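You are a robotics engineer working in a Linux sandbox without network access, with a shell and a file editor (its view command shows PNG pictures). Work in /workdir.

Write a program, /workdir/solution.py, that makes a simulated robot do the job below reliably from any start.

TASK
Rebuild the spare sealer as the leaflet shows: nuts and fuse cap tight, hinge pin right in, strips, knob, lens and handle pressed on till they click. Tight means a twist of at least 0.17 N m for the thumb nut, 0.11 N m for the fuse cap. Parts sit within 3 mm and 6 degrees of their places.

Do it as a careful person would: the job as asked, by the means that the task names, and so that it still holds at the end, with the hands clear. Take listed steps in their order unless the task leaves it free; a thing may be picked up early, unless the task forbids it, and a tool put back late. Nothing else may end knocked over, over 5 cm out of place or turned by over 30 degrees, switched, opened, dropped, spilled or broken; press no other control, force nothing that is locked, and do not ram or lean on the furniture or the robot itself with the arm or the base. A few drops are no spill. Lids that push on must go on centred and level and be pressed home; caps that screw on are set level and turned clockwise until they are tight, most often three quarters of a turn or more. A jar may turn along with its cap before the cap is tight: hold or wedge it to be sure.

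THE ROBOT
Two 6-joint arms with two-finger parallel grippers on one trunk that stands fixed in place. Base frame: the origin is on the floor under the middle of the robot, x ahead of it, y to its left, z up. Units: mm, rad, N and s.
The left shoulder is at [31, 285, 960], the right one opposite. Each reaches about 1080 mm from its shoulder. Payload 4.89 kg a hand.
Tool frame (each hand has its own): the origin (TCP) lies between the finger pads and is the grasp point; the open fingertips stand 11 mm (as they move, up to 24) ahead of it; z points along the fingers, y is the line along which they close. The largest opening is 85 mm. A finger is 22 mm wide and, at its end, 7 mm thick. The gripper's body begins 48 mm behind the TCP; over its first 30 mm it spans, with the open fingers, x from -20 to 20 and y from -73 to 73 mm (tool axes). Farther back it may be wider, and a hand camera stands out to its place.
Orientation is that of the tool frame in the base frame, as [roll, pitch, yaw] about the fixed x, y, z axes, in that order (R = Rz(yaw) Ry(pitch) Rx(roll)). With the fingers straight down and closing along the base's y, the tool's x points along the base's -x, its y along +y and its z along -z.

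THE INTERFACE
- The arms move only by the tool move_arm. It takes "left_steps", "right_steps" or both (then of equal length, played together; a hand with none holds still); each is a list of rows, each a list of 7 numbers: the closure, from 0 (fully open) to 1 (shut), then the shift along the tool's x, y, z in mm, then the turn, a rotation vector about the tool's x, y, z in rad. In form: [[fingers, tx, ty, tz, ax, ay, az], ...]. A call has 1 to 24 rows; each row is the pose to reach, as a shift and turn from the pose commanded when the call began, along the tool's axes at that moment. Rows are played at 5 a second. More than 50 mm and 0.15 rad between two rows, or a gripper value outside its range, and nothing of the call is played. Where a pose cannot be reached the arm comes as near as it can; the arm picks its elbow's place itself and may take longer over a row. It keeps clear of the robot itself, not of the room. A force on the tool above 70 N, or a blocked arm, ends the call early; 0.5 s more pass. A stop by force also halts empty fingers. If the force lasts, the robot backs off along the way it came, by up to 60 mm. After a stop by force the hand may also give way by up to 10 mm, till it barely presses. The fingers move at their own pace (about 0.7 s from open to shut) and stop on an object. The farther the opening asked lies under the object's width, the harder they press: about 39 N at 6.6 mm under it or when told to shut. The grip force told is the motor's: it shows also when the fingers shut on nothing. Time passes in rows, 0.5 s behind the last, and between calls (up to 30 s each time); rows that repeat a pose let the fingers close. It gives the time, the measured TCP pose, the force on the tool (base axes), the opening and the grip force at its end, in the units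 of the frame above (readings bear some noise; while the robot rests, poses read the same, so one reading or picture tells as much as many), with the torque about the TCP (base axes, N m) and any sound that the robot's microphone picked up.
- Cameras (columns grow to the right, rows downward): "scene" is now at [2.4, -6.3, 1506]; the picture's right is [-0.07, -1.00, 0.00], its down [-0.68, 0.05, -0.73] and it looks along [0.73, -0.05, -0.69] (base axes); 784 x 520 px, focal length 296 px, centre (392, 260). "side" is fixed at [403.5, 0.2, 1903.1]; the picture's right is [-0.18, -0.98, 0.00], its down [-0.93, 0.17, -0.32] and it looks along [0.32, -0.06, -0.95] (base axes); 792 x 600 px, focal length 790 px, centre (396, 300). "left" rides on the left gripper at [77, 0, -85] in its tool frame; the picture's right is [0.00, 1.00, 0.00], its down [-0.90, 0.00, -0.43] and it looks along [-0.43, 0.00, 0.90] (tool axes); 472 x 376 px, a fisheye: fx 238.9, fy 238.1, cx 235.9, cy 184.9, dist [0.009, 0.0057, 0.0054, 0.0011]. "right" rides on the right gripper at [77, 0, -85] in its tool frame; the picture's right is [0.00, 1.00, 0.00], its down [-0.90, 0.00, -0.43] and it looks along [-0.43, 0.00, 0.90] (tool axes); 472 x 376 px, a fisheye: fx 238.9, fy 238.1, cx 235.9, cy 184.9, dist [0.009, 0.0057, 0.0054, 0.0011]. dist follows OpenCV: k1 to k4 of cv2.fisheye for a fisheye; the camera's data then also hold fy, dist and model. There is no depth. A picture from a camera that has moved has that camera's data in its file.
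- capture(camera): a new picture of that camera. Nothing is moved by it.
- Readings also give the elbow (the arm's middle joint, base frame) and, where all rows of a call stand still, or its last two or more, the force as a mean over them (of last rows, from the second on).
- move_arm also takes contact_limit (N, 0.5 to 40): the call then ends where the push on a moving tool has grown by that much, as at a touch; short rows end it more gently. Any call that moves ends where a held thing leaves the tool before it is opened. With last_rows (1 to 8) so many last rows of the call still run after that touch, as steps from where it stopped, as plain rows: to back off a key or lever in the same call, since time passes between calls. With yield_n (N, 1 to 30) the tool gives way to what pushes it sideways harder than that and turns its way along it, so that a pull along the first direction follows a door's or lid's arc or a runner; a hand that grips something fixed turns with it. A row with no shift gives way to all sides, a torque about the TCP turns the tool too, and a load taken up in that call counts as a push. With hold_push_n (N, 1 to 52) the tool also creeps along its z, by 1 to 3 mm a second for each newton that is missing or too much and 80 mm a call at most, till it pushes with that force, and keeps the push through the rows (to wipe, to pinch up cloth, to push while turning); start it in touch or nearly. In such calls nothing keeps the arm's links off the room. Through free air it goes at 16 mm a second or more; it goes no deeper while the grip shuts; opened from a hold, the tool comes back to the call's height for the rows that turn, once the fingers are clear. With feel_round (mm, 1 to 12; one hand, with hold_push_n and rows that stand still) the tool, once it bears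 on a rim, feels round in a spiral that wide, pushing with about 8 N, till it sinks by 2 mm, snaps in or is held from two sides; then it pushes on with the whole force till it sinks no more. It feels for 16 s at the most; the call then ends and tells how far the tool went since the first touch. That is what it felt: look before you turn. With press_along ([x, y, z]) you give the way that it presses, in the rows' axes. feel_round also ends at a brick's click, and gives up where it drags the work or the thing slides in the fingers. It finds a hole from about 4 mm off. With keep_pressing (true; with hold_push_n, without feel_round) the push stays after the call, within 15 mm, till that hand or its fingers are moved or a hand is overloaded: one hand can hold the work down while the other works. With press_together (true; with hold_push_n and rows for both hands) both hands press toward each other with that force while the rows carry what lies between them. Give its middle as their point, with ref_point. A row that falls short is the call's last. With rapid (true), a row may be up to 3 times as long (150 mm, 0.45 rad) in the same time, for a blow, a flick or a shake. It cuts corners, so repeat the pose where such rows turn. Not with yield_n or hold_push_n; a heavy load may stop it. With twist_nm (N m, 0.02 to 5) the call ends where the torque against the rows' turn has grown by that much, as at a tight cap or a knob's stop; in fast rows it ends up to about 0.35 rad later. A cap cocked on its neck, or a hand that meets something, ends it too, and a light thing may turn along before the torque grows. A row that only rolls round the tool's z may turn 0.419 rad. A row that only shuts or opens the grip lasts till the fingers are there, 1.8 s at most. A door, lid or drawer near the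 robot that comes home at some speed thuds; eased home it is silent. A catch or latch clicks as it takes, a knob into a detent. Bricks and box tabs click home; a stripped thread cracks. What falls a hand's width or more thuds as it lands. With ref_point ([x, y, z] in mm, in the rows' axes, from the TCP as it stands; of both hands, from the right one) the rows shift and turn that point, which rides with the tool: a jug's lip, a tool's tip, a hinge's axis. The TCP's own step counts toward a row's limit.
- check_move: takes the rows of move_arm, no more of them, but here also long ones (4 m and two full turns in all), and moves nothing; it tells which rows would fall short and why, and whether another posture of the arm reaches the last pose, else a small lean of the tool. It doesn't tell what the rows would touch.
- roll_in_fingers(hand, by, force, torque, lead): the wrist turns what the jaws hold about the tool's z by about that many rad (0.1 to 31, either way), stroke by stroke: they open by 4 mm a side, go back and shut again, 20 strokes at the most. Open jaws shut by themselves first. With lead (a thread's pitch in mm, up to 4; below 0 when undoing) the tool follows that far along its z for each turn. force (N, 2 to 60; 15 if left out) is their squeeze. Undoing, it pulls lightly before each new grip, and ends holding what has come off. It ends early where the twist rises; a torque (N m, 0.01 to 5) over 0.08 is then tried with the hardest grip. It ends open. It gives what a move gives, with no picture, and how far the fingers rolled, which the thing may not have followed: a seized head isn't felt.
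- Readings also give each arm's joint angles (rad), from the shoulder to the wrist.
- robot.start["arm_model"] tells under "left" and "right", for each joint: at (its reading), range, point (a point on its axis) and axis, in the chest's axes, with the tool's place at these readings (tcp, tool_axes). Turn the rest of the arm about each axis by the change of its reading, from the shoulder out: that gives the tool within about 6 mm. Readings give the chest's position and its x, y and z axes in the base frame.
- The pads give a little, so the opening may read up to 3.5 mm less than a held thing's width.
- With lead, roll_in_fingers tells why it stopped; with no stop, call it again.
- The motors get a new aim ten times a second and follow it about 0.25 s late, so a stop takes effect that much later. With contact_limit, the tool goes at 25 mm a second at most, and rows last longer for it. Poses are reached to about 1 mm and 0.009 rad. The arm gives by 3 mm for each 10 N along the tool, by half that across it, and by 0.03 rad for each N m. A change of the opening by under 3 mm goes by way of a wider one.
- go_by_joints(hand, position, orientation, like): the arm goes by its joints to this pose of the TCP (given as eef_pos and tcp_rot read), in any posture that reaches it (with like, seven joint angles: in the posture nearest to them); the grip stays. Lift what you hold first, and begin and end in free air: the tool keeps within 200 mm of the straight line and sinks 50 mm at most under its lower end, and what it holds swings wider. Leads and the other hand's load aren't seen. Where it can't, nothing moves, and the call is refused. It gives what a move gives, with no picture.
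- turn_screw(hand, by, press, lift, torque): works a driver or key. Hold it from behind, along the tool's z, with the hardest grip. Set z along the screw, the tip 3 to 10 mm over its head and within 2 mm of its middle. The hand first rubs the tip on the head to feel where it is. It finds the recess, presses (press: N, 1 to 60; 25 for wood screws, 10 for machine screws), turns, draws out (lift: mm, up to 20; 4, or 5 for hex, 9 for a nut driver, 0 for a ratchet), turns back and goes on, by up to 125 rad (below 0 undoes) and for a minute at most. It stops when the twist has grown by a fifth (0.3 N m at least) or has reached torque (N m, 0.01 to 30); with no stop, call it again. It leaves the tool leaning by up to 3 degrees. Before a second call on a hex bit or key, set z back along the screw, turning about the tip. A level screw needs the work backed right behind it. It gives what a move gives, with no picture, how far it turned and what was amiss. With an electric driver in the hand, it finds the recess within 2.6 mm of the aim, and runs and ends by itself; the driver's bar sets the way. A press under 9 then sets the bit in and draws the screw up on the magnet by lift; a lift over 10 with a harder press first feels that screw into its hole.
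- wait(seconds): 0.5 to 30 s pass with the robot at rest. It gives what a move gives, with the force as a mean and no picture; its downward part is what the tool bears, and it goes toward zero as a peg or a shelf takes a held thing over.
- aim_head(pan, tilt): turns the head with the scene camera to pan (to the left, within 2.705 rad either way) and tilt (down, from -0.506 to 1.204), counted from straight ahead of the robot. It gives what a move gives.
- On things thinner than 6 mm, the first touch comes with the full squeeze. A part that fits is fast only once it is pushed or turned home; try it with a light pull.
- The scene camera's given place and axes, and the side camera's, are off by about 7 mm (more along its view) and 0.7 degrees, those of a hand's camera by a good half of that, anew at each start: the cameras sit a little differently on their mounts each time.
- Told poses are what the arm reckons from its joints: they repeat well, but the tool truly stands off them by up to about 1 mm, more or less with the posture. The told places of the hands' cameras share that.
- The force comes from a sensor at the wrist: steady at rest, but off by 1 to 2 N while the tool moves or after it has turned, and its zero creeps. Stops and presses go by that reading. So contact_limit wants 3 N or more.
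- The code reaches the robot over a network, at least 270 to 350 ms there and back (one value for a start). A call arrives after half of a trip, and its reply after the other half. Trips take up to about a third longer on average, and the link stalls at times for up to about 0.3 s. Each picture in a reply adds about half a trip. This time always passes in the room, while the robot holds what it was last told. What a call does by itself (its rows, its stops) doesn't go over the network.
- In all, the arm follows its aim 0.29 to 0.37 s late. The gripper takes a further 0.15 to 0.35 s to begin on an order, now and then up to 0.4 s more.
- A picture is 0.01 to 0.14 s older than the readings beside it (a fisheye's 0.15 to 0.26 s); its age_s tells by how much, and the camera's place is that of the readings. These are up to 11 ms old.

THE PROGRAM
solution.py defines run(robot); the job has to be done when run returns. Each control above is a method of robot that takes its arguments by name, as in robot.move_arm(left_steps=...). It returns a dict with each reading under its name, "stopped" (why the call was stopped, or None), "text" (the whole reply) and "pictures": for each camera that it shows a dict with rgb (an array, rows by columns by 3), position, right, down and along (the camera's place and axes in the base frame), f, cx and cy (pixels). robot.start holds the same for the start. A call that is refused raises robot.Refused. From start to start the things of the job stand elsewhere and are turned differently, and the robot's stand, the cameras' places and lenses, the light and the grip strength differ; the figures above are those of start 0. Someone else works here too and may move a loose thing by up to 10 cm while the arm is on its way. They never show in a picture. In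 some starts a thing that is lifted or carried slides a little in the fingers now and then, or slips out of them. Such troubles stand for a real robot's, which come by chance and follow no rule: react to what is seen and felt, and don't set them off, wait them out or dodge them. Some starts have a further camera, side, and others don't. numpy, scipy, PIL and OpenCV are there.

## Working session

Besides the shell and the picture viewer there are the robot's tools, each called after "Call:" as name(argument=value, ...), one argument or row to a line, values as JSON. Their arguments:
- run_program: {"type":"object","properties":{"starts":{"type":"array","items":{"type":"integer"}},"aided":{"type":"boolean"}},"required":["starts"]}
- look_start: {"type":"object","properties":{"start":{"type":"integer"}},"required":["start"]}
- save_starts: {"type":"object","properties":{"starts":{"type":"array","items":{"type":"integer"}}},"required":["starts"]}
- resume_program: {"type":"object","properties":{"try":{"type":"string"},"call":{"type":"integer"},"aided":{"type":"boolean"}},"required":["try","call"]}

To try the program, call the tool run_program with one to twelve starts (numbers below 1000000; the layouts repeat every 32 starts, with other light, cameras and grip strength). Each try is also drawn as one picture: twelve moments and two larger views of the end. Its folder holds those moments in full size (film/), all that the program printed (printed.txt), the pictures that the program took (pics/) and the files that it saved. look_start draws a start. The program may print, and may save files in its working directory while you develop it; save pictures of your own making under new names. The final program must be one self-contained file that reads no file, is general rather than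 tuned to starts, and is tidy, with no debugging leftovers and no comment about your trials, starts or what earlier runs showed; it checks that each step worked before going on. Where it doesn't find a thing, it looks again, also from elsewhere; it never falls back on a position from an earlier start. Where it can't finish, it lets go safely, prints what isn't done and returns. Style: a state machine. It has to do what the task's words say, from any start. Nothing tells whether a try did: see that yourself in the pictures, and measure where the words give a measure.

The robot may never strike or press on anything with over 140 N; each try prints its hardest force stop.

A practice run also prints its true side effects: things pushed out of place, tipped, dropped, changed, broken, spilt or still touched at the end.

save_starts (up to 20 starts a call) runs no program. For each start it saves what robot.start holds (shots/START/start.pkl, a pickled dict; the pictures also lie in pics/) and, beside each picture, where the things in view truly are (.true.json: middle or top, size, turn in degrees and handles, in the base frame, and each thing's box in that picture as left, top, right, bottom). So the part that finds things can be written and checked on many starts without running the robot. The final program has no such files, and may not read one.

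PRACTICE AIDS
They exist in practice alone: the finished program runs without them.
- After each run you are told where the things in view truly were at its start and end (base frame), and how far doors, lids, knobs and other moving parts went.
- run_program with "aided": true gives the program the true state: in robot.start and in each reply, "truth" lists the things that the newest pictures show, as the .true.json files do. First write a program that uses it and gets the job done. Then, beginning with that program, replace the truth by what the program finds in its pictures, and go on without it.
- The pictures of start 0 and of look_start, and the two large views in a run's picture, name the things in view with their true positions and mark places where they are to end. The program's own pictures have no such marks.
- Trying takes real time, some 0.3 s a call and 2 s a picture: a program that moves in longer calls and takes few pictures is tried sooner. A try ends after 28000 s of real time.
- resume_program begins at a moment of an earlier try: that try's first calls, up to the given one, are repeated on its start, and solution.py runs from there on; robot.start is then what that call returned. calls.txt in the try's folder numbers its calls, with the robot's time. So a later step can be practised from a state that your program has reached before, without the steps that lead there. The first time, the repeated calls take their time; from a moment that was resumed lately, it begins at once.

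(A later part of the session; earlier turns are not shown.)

Call:
run_program(
  starts=[0,2,5],
  aided=true,
)

```text
start 0: the program ran to its end; ended at 75 s after 60 calls; force stops 0; side effects: none; picture: runs/004_start0/film.png
truly, at the start (base frame, mm): ceramic bush middle [885.0, -496.0, 747.0], turned -21.0 degrees; ceramic bush middle [875.0, -335.0, 747.0], turned -55.0 degrees; insulating bar middle [769.0, -331.0, 749.0], turned -101.0 degrees; heating element middle [694.0, -111.0, 757.0], turned -88.0 degrees; glass cloth cover middle [837.0, 164.0, 749.0], turned 5.0 degrees; timer module middle [783.0, 271.0, 757.0], turned 180.0 degrees; cartridge fuse middle [675.0, -366.0, 759.0], turned -90.0 degrees; rubber buffer middle [838.0, -371.0, 761.0], turned 0.0 degrees; spare sealer arm middle [650.0, -112.0, 776.0], turned -90.0 degrees; hinge pin middle [661.0, -440.0, 756.0], turned -87.0 degrees; thumb nut middle [1060.0, -359.0, 746.0], turned 96.0 degrees; thumb nut middle [876.0, -446.0, 746.0], turned -41.0 degrees; clamp strip middle [840.0, 225.0, 753.0], turned 0.0 degrees; clamp strip middle [974.0, 323.0, 753.0], turned -26.0 degrees; timer knob middle [721.0, -493.0, 749.0], turned 157.0 degrees; fuse cap middle [815.0, -497.0, 754.0], turned 40.0 degrees
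truly, at the end (base frame, mm): ceramic bush middle [885.0, -496.0, 747.0], turned -21.0 degrees; ceramic bush middle [875.0, -335.0, 747.0], turned -55.0 degrees; insulating bar middle [769.0, -331.0, 749.0], turned -101.0 degrees; heating element middle [694.0, -111.0, 757.0], turned -88.0 degrees; glass cloth cover middle [837.0, 164.0, 749.0], turned 5.0 degrees; timer module middle [783.0, 271.0, 757.0], turned 180.0 degrees; cartridge fuse middle [675.0, -366.0, 759.0], turned -90.0 degrees; rubber buffer middle [838.0, -371.0, 761.0], turned 0.0 degrees; spare sealer arm middle [650.0, -112.0, 776.0], turned -90.0 degrees; hinge pin middle [661.0, -440.0, 756.0], turned -87.0 degrees; thumb nut middle [1060.0, -359.0, 746.0], turned 96.0 degrees; thumb nut middle [876.0, -446.0, 746.0], turned -41.0 degrees; clamp strip middle [840.0, 225.0, 753.0], turned 0.0 degrees; clamp strip middle [974.0, 323.0, 753.0], turned -26.0 degrees; timer knob middle [721.0, -493.0, 749.0], turned 157.0 degrees; fuse cap middle [815.0, -497.0, 754.0], turned 40.0 degrees
3015))
4 t 51.3 [800.4, 20.3, 839.7] [-3.136, 0.258, -3.14] F [0.5, 0.6, 0.7] M [-0.08, 0.07, -0.04] gap 85.3 0.1 
(array([ 0.35,  1.3 ,  0.15,  1.45,  1.57, -1.05]), np.float64(2.4277954451763435))
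5 t 53.8 [859.4, -10.3, 880.3] [3.136, 0.0, 1.74] F [-3.6, 1.2, 0.9] M [-0.15, -0.56, -0.07] gap 85.3 0.0 
(array([ 0.31,  1.04,  0.74,  1.86,  1.72, -2.14]), np.float64(54.46711048131783))
6 t 56.0 [859.7, 60.4, 870.0] [-3.136, -0.169, 0.701] F [-3.7, 2.6, 1.5] M [-0.29, -0.6, -0.18] gap 85.3 0.0 
(array([0.3 , 1.23, 0.26, 1.45, 1.4 , 1.35]), np.float64(6.948875318004411))
7 t 58.4 [856.6, 35.6, 877.4] [-3.136, -0.173, -0.218] F [-4.4, 2.3, 1.4] M [-0.24, -0.68, -0.12] gap 85.3 0.1  left hand out of reach, approached as far as the arm can: row 4 (row 4: joint 6 at its end (1 is at the shoulder); short by 4.0 mm and 0.192 rad)
(array([0.08, 0.92, 0.94, 1.87, 1.57, 0.08]), np.float64(89.34910334880749))
8 t 60.1 [856.5, 35.4, 877.1] [-3.136, -0.173, -0.216] F [-4.1, 2.2, 1.6] M [-0.21, -0.62, -0.13] gap 85.3 0.0  left hand out of reach, approached as far as the arm can: row 1 (row 1: joint 6 at its end (1 is at the shoulder); short by 19.0 mm and 0.297 rad)
(array([0.09, 0.71, 1.39, 2.1 , 1.57, 0.09]), np.float64(189.45438382123882))
9 t 61.7 [856.5, 35.4, 877.1] [-3.136, -0.173, -0.216] F [-4.0, 2.4, 1.7] M [-0.25, -0.6, -0.13] gap 85.3 0.1  left hand out of reach, approached as far as the arm can: row 1 (row 1: joint 6 at its end (1 is at the shoulder); short by 21.0 mm and 0.297 rad)
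(array([ 0.09,  0.85,  1.16,  2.01,  1.57, -1.48]), np.float64(133.39585111454096))
10 t 64.5 [819.8, 220.4, 829.9] [-3.14, 0.002, 1.565] F [-3.8, 1.7, 1.1] M [-0.17, -0.59, -0.05] gap 85.3 0.1 
(array([ 0.08,  0.53,  1.75,  2.28,  1.57, -0.97]), np.float64(292.9729577969497))
11 t 66.6 [660.1, 239.8, 830.7] [3.138, -0.005, 2.096] F [-1.9, 1.4, 0.3] M [-0.15, -0.32, -0.05] gap 85.3 0.1 
(array([0.42, 0.58, 1.7 , 2.52, 1.68, 0.41]), np.float64(277.0157387966624))
12 t 69.0 [640.2, 39.7, 850.3] [-3.141, 0.262, -3.14] F [2.0, -0.5, 1.0] M [0.07, 0.32, 0.0] gap 85.3 0.0 
(array([0.37, 1.04, 0.67, 1.3 , 1.42, 0.34]), np.float64(44.80662332584757))
13 t 71.2 [699.8, -9.6, 859.8] [-3.14, -0.438, 3.136] F [-0.2, 0.9, -0.4] M [-0.15, 0.04, 0.03] gap 85.3 0.1 
(array([ 0.42,  0.79,  1.2 ,  1.99,  1.57, -2.03]), np.float64(142.57653441302796))
14 t 74.5 [700.2, -10.7, 860.5] [3.142, 0.0, 0.698] F [-3.8, 2.6, 1.4] M [-0.3, -0.63, -0.09] gap 85.3 0.1 
end 1797974426.2290652 65.18055415153503

start 2: the program ran to its end; ended at 77 s after 60 calls; force stops 0; side effects: none; picture: runs/004_start2/film.png
truly, at the start (base frame, mm): ceramic bush middle [762.0, -255.0, 747.0], turned 116.0 degrees; ceramic bush middle [1050.0, -396.0, 747.0], turned -55.0 degrees; insulating bar middle [740.0, -110.0, 765.0], turned -90.0 degrees; heating element middle [702.0, -110.0, 761.0], turned -90.0 degrees; glass cloth cover middle [912.0, 145.0, 749.0], turned -22.0 degrees; timer module middle [742.0, 159.0, 757.0], turned -119.0 degrees; cartridge fuse middle [694.0, -463.0, 759.0], turned 73.0 degrees; rubber buffer middle [940.0, -347.0, 761.0], turned 55.0 degrees; spare sealer arm middle [650.0, -112.0, 776.0], turned -90.0 degrees; hinge pin middle [750.0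, -471.0, 746.0], turned -128.0 degrees; thumb nut middle [799.0, -337.0, 746.0], turned -74.0 degrees; thumb nut middle [896.0, -449.0, 746.0], turned -129.0 degrees; clamp strip middle [704.0, 235.0, 753.0], turned -5.0 degrees; clamp strip middle [965.0, 311.0, 753.0], turned 13.0 degrees; timer knob middle [739.0, -571.0, 749.0], turned 148.0 degrees; fuse cap middle [748.0, -384.0, 754.0], turned -151.0 degrees
truly, at the end (base frame, mm): ceramic bush middle [762.0, -255.0, 747.0], turned 116.0 degrees; ceramic bush middle [1050.0, -396.0, 747.0], turned -55.0 degrees; insulating bar middle [740.0, -110.0, 765.0], turned -90.0 degrees; heating element middle [702.0, -110.0, 761.0], turned -90.0 degrees; glass cloth cover middle [912.0, 145.0, 749.0], turned -22.0 degrees; timer module middle [742.0, 159.0, 757.0], turned -119.0 degrees; cartridge fuse middle [694.0, -463.0, 759.0], turned 73.0 degrees; rubber buffer middle [940.0, -347.0, 761.0], turned 55.0 degrees; spare sealer arm middle [650.0, -112.0, 776.0], turned -90.0 degrees; hinge pin middle [750.0, -471.0, 746.0], turned -128.0 degrees; thumb nut middle [799.0, -337.0, 746.0], turned -74.0 degrees; thumb nut middle [896.0, -449.0, 746.0], turned -129.0 degrees; clamp strip middle [704.0, 235.0, 753.0], turned -5.0 degrees; clamp strip middle [965.0, 311.0, 753.0], turned 13.0 degrees; timer knob middle [739.0, -571.0, 749.0], turned 148.0 degrees; fuse cap middle [748.0, -384.0, 754.0], turned -151.0 degrees
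np.float64(132.97063632333015))
4 t 53.0 [800.6, 20.1, 839.9] [-3.134, 0.257, -3.138] F [0.0, 0.3, 0.4] M [0.0, 0.01, 0.02] gap 85.1 0.0 
(array([ 0.35,  1.3 ,  0.15,  1.45,  1.57, -1.05]), np.float64(2.4277954451763435))
5 t 55.4 [859.7, -10.3, 880.5] [3.135, -0.009, 1.74] F [0.2, -0.8, 2.4] M [0.11, -0.02, 0.11] gap 85.1 0.0 
(array([ 0.31,  1.04,  0.74,  1.86,  1.72, -2.14]), np.float64(54.46711048131783))
6 t 58.4 [859.5, 59.3, 869.4] [3.136, -0.173, 0.703] F [0.2, -0.8, 2.9] M [0.06, 0.0, 0.17] gap 85.1 0.0 
(array([0.3 , 1.23, 0.26, 1.45, 1.4 , 1.35]), np.float64(6.948875318004411))
7 t 61.5 [856.5, 35.4, 875.7] [3.136, -0.171, -0.22] F [0.0, -1.1, 2.6] M [0.18, -0.04, 0.2] gap 85.1 0.1  left hand out of reach, approached as far as the arm can: row 4 (row 4: joint 6 at its end (1 is at the shoulder); short by 4.0 mm and 0.192 rad)
(array([0.08, 0.92, 0.94, 1.87, 1.57, 0.08]), np.float64(89.34910334880749))
8 t 63.1 [856.5, 35.3, 875.7] [3.136, -0.171, -0.22] F [0.2, -0.9, 2.9] M [0.15, 0.01, 0.2] gap 85.1 0.0  left hand out of reach, approached as far as the arm can: row 1 (row 1: joint 6 at its end (1 is at the shoulder); short by 19.0 mm and 0.297 rad)
(array([0.09, 0.71, 1.39, 2.1 , 1.57, 0.09]), np.float64(189.45438382123882))
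9 t 64.7 [855.3, 35.5, 875.7] [3.136, -0.171, -0.22] F [0.1, -1.5, 2.7] M [0.24, 0.0, 0.2] gap 85.1 0.2  left hand out of reach, approached as far as the arm can: row 1 (row 1: joint 6 at its end (1 is at the shoulder); short by 21.0 mm and 0.297 rad)
(array([ 0.09,  0.85,  1.16,  2.01,  1.57, -1.48]), np.float64(133.39585111454096))
10 t 67.3 [819.7, 220.9, 830.6] [3.138, -0.005, 1.574] F [-0.4, -0.8, 2.0] M [0.13, -0.11, 0.13] gap 85.1 0.0 
(array([ 0.08,  0.53,  1.75,  2.28,  1.57, -0.97]), np.float64(292.9729577969497))
11 t 69.4 [659.8, 239.4, 830.8] [3.14, 0.002, 2.096] F [0.2, -0.7, 1.8] M [0.12, -0.02, 0.09] gap 85.1 0.0 
(array([0.42, 0.58, 1.7 , 2.52, 1.68, 0.41]), np.float64(277.0157387966624))
12 t 71.7 [640.3, 39.9, 850.1] [3.14, 0.255, 3.138] F [-0.6, 0.5, 0.2] M [-0.04, -0.08, 0.01] gap 85.1 0.1 
(array([0.37, 1.04, 0.67, 1.3 , 1.42, 0.34]), np.float64(44.80662332584757))
13 t 73.7 [699.0, -9.4, 860.4] [3.142, -0.43, -3.141] F [0.2, 0.5, -0.1] M [-0.11, 0.04, 0.01] gap 85.1 0.0 
(array([ 0.42,  0.79,  1.2 ,  1.99,  1.57, -2.03]), np.float64(142.57653441302796))
14 t 76.8 [700.7, -10.1, 859.4] [-3.138, 0.005, 0.697] F [0.6, -1.1, 3.4] M [0.18, -0.01, 0.16] gap 85.1 0.1 
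end 1797974427.531016 66.27335977554321

start 5: the program ran to its end; ended at 71 s after 60 calls; force stops 0; side effects: none; picture: runs/004_start5/film.png
truly, at the start (base frame, mm): ceramic bush middle [649.0, -578.0, 747.0], turned -149.0 degrees; ceramic bush middle [962.0, -262.0, 747.0], turned 172.0 degrees; insulating bar middle [746.0, -114.0, 762.0], turned -90.0 degrees; heating element middle [703.0, -190.0, 761.0], turned -94.0 degrees; glass cloth cover middle [985.0, 75.0, 749.0], turned 166.0 degrees; timer module middle [721.0, 50.0, 757.0], turned -82.0 degrees; cartridge fuse middle [738.0, -523.0, 759.0], turned 9.0 degrees; rubber buffer middle [784.0, -231.0, 761.0], turned -39.0 degrees; spare sealer arm middle [650.0, -211.0, 776.0], turned -90.0 degrees; hinge pin middle [679.0, -540.0, 757.0], turned -90.0 degrees; thumb nut middle [783.0, -444.0, 746.0], turned -94.0 degrees; thumb nut middle [871.0, -506.0, 746.0], turned 67.0 degrees; clamp strip middle [706.0, 110.0, 753.0], turned -4.0 degrees; clamp strip middle [879.0, 247.0, 753.0], turned 10.0 degrees; timer knob middle [768.0, -577.0, 749.0], turned -57.0 degrees; fuse cap middle [853.0, -442.0, 754.0], turned -137.0 degrees
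truly, at the end (base frame, mm): ceramic bush middle [649.0, -578.0, 747.0], turned -149.0 degrees; ceramic bush middle [962.0, -262.0, 747.0], turned 172.0 degrees; insulating bar middle [746.0, -114.0, 762.0], turned -90.0 degrees; heating element middle [703.0, -190.0, 761.0], turned -94.0 degrees; glass cloth cover middle [985.0, 75.0, 749.0], turned 166.0 degrees; timer module middle [721.0, 50.0, 757.0], turned -82.0 degrees; cartridge fuse middle [738.0, -523.0, 759.0], turned 9.0 degrees; rubber buffer middle [784.0, -231.0, 761.0], turned -39.0 degrees; spare sealer arm middle [650.0, -211.0, 776.0], turned -90.0 degrees; hinge pin middle [679.0, -540.0, 757.0], turned -90.0 degrees; thumb nut middle [783.0, -444.0, 746.0], turned -94.0 degrees; thumb nut middle [871.0, -506.0, 746.0], turned 67.0 degrees; clamp strip middle [706.0, 110.0, 753.0], turned -4.0 degrees; clamp strip middle [879.0, 247.0, 753.0], turned 10.0 degrees; timer knob middle [768.0, -577.0, 749.0], turned -57.0 degrees; fuse cap middle [853.0, -442.0, 754.0], turned -137.0 degrees
71877))
4 t 48.5 [799.6, -79.7, 841.3] [-3.135, 0.256, 3.142] F [0.1, 0.6, 0.0] M [-0.09, 0.01, 0.0] gap 85.0 0.0 
(array([ 0.44,  1.38,  0.  ,  1.38,  1.57, -0.95]), np.float64(-47.981934998899305))
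5 t 50.7 [839.8, -98.8, 866.4] [3.102, 0.085, 2.182] F [-1.2, -0.1, 0.1] M [0.03, -0.11, 0.08] gap 85.0 0.0  left hand out of reach, approached as far as the arm can: row 4 (row 4: joint 3 at its end (1 is at the shoulder); short by 10.0 mm and 0.157 rad)
(array([ 0.42,  1.28,  0.24,  1.6 ,  1.73, -2.03]), np.float64(5.661503732171468))
6 t 52.7 [842.2, -85.0, 866.7] [3.072, 0.031, 1.871] F [-1.5, -0.4, 0.3] M [0.08, -0.15, 0.1] gap 85.0 0.1  left hand out of reach, approached as far as the arm can: row 2 (row 2: joint 3 at its end (1 is at the shoulder); short by 8.0 mm and 0.192 rad)
(array([0.4 , 1.37, 0.  , 1.35, 1.4 , 1.45]), np.float64(-39.533512534021156))
7 t 54.2 [841.1, -84.5, 867.5] [3.075, 0.037, 1.941] F [-1.3, -0.2, 0.5] M [0.05, -0.1, 0.1] gap 85.0 0.0  left hand out of reach, approached as far as the arm can: row 1 (row 1: joint 3 at its end (1 is at the shoulder); short by 4.0 mm and 0.227 rad)
(array([0.2 , 1.01, 0.77, 1.78, 1.57, 0.2 ]), np.float64(60.088775514092845))
8 t 56.6 [859.9, 120.0, 860.7] [-3.138, -0.002, 3.14] F [0.3, -0.1, 0.1] M [0.02, 0.05, -0.02] gap 85.0 0.1 
(array([0.23, 0.78, 1.26, 2.04, 1.57, 0.23]), np.float64(156.34144016320408))
9 t 58.5 [760.1, 121.5, 839.7] [3.134, 0.002, 3.136] F [0.0, -0.4, 0.0] M [0.05, 0.03, -0.01] gap 85.0 0.1 
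(array([ 0.21,  0.93,  1.01,  1.94,  1.57, -1.36]), np.float64(102.5335265064466))
10 t 61.0 [820.8, 121.5, 829.1] [-3.135, -0.002, 1.573] F [-1.9, -0.2, 0.4] M [0.04, -0.19, 0.1] gap 85.0 0.1 
(array([ 0.23,  0.59,  1.64,  2.23,  1.57, -0.82]), np.float64(257.68619529647367))
11 t 63.1 [659.0, 140.6, 829.9] [3.137, 0.007, 2.093] F [-0.8, -0.3, 0.9] M [0.06, -0.05, 0.07] gap 85.0 0.1 
(array([0.56, 0.7 , 1.48, 2.4 , 1.71, 0.54]), np.float64(213.6880120697183))
12 t 65.3 [641.1, -59.5, 850.1] [3.136, 0.257, -3.136] F [0.0, 0.4, -0.2] M [-0.05, -0.01, 0.0] gap 85.0 0.0 
(array([0.47, 1.38, 0.  , 0.98, 1.38, 0.43]), np.float64(-7.456084015895954))
13 t 67.6 [698.1, -106.9, 859.1] [-3.136, -0.41, 3.138] F [-0.2, -0.3, 0.1] M [0.06, -0.03, -0.07] gap 85.0 0.1 
(array([ 0.53,  0.94,  0.91,  1.85,  1.57, -1.91]), np.float64(83.67836295867676))
14 t 70.8 [699.5, -109.6, 860.6] [-3.136, 0.002, 0.695] F [-2.3, -0.1, 0.7] M [0.04, -0.23, 0.15] gap 85.0 0.1 
end 1797974425.1520734 63.51092791557312
```

```bash
cd /workdir; head -3 runs/004_start0/printed.txt; cat > dev/sheet.py <<'E'
import sys,pickle,cv2,numpy as np
def load(f):
    return pickle.load(open(f,'rb'))['rgb'][...,::-1].copy() if f.endswith('pkl') else cv2.imread(f)
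def sheet(ims,cols,scale=1,names=None):
    o=[]
    for i,im in enumerate(ims):
        im=cv2.resize(im,None,fx=scale,fy=scale,interpolation=cv2.INTER_CUBIC if scale>=1 else cv2.INTER_AREA)
        if names: cv2.putText(im,names[i],(4,14),0,0.45,(0,255,255),1)
        o.append(im)
    H=max(i.shape[0] for i in o);W=max(i.shape[1] for i in o)
    o=[np.pad(i,((0,H-i.shape[0]),(0,W-i.shape[1]),(0,0))) for i in o]
    while len(o)%cols:o.append(o[0]*0)
    return np.vstack([np.hstack(o[i:i+cols]) for i in range(0,len(o),cols)])
if __name__=='__main__':
    out,cols,scale,*fs=sys.argv[1:]
    cv2.imwrite(out,sheet([load(f) for f in fs],int(cols),float(scale),[f.replace('runs/','').replace('pics/','')[:-4] for f in fs]))
E
python3 dev/sheet.py v/a.png 4 1 runs/004_start0/r??.pkl;python3 dev/sheet.py v/b.png 4 1 runs/004_start2/l0[0-6].pkl runs/004_start2/l1?.pkl runs/004_start5/l0[89].pkl runs/004_start0/l1[01].pkl
```

```text
begin 1797974361.0485113
(array([-0.19, -0.05,  1.71,  1.66,  1.57, -0.19]), np.float64(281.1225875300281)) [-0.19, -0.052, 0.0, 1.712, 1.662, 1.573, -0.19] (array([0.21, 0.05, 1.67, 1.72, 1.57, 0.21]), np.float64(268.24875995942455)) [0.211, 0.051, 0.0, 1.672, 1.721, 1.571, 0.209]
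(array([0.15, 0.74, 1.04, 1.78, 1.57, 0.15]), np.float64(108.43369178616797))
```

View /workdir/v/a.png

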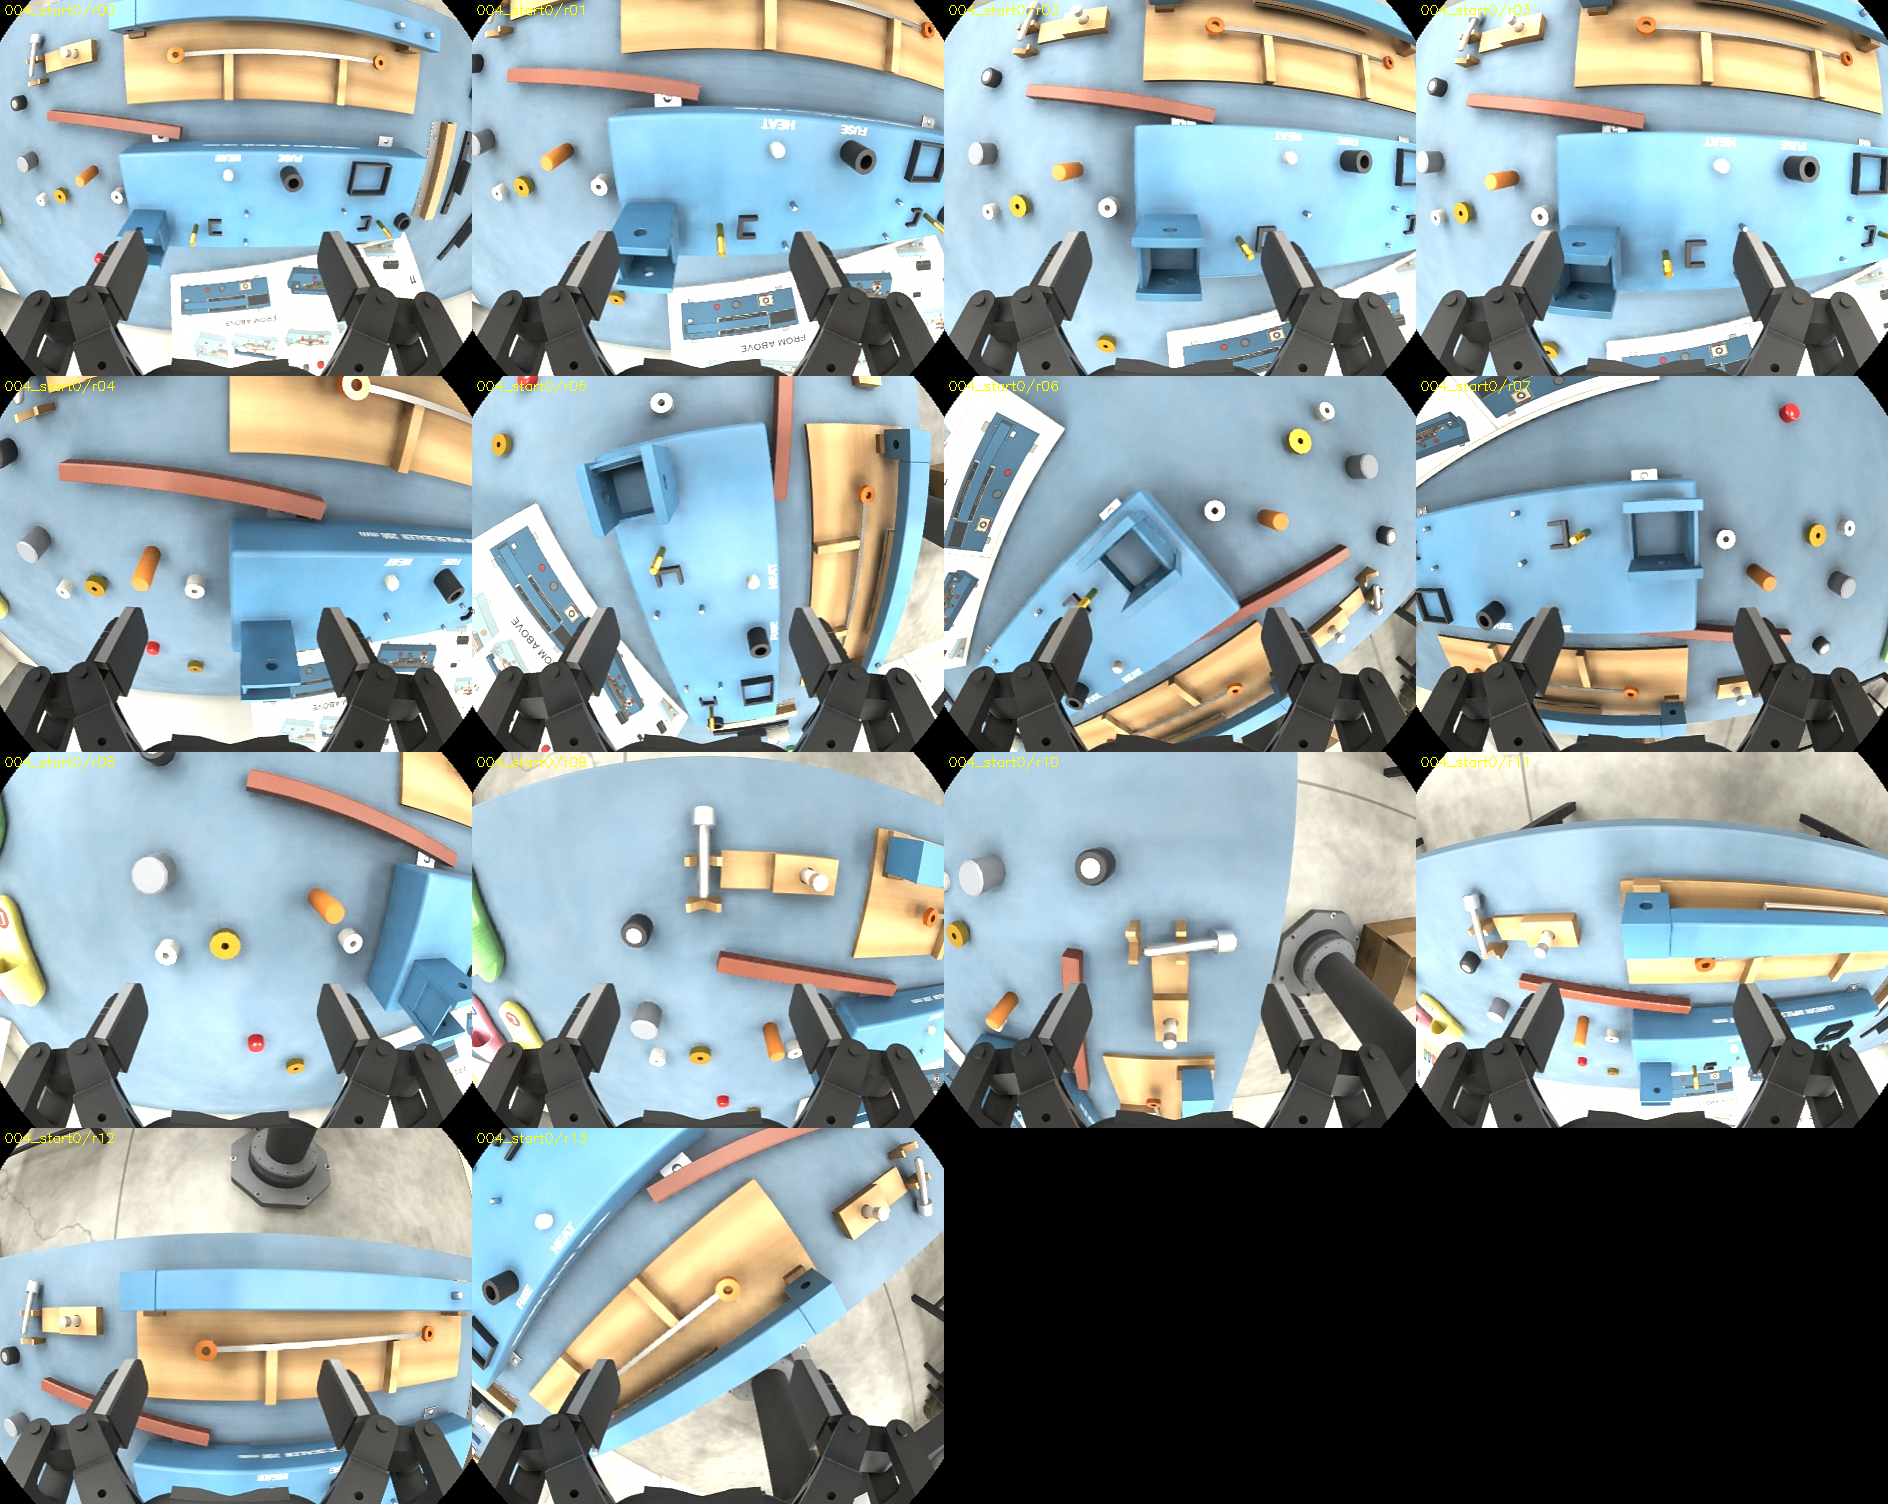

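View /workdir/v/b.png

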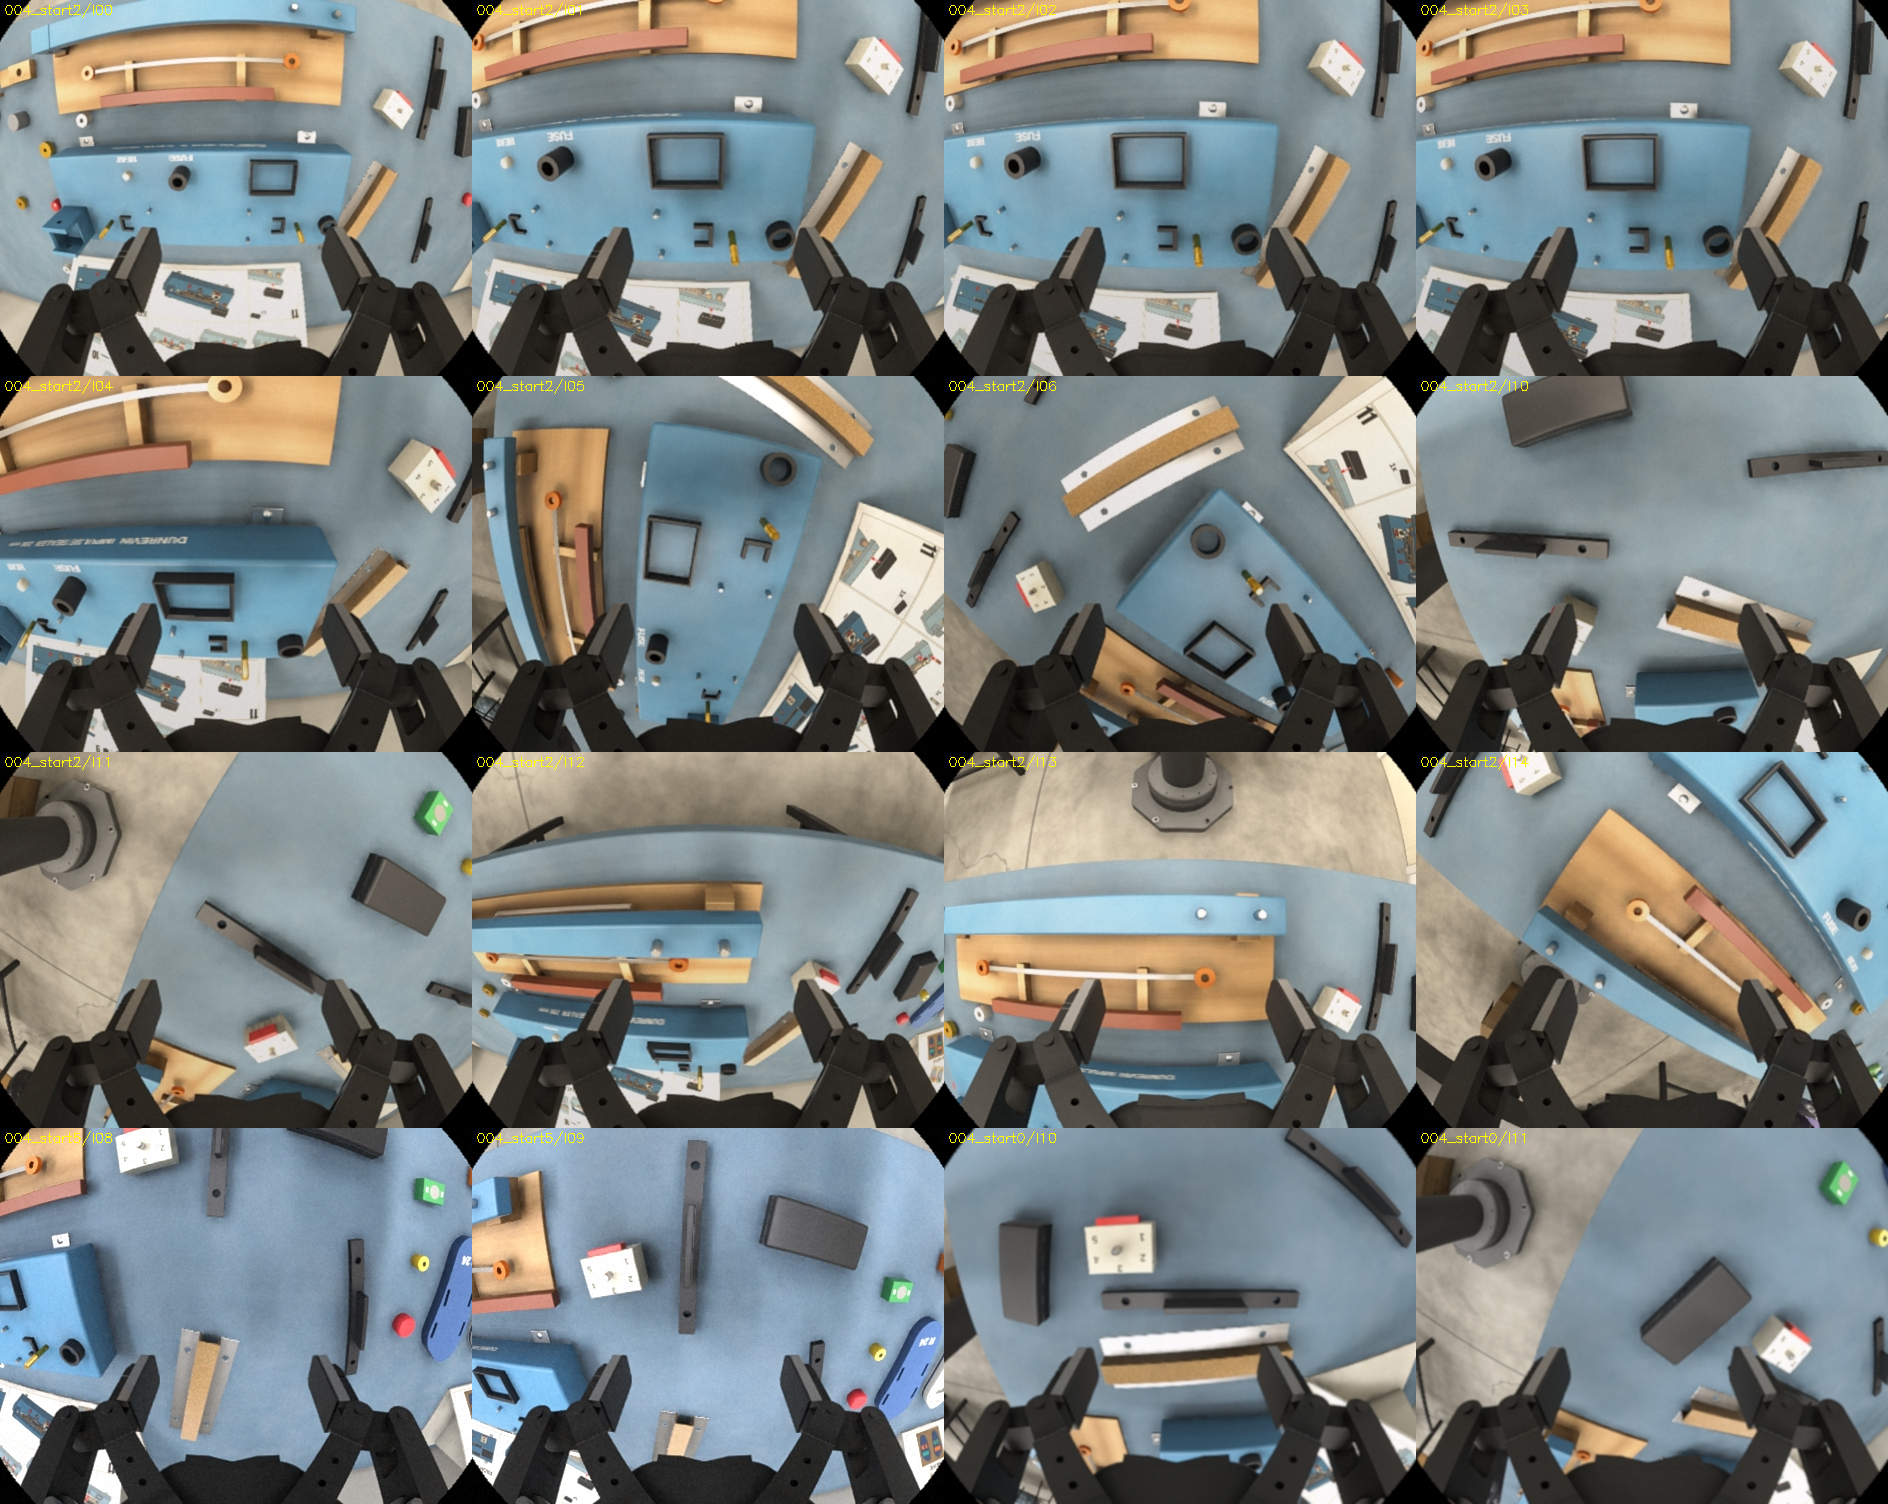

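```bash
cd /workdir; cat > /tmp/c.py <<'E'
import sys; sys.path.insert(0,'dev')
from sheet import *
def crop(f,x,y,r): 
    im=np.pad(load(f'runs/004_start{f}.pkl'),((100,100),(100,100),(0,0)))
    return cv2.resize(im[y-r+100:y+r+100,x-r+100:x+r+100],(400,400),interpolation=cv2.INTER_CUBIC)
L=[('0/r05',155,110,60),('0/r07',245,165,55),('0/r02',228,255,55),('0/r06',190,185,55),
('0/r03',265,255,40),('0/r03',345,165,65),('0/r01',272,310,70),('0/r09',200,120,75),
('0/r10',235,200,70),('0/r08',190,160,70),('0/r11',300,170,110),('2/l12',215,175,85),
('5/l09',140,142,45),('2/l11',398,140,60),('2/l06',385,100,60),('2/l10',110,172,75)]
cv2.imwrite('v/a.png',sheet([crop(*a) for a in L],4))
E
python3 /tmp/c.py
```

```text
(no output)
```

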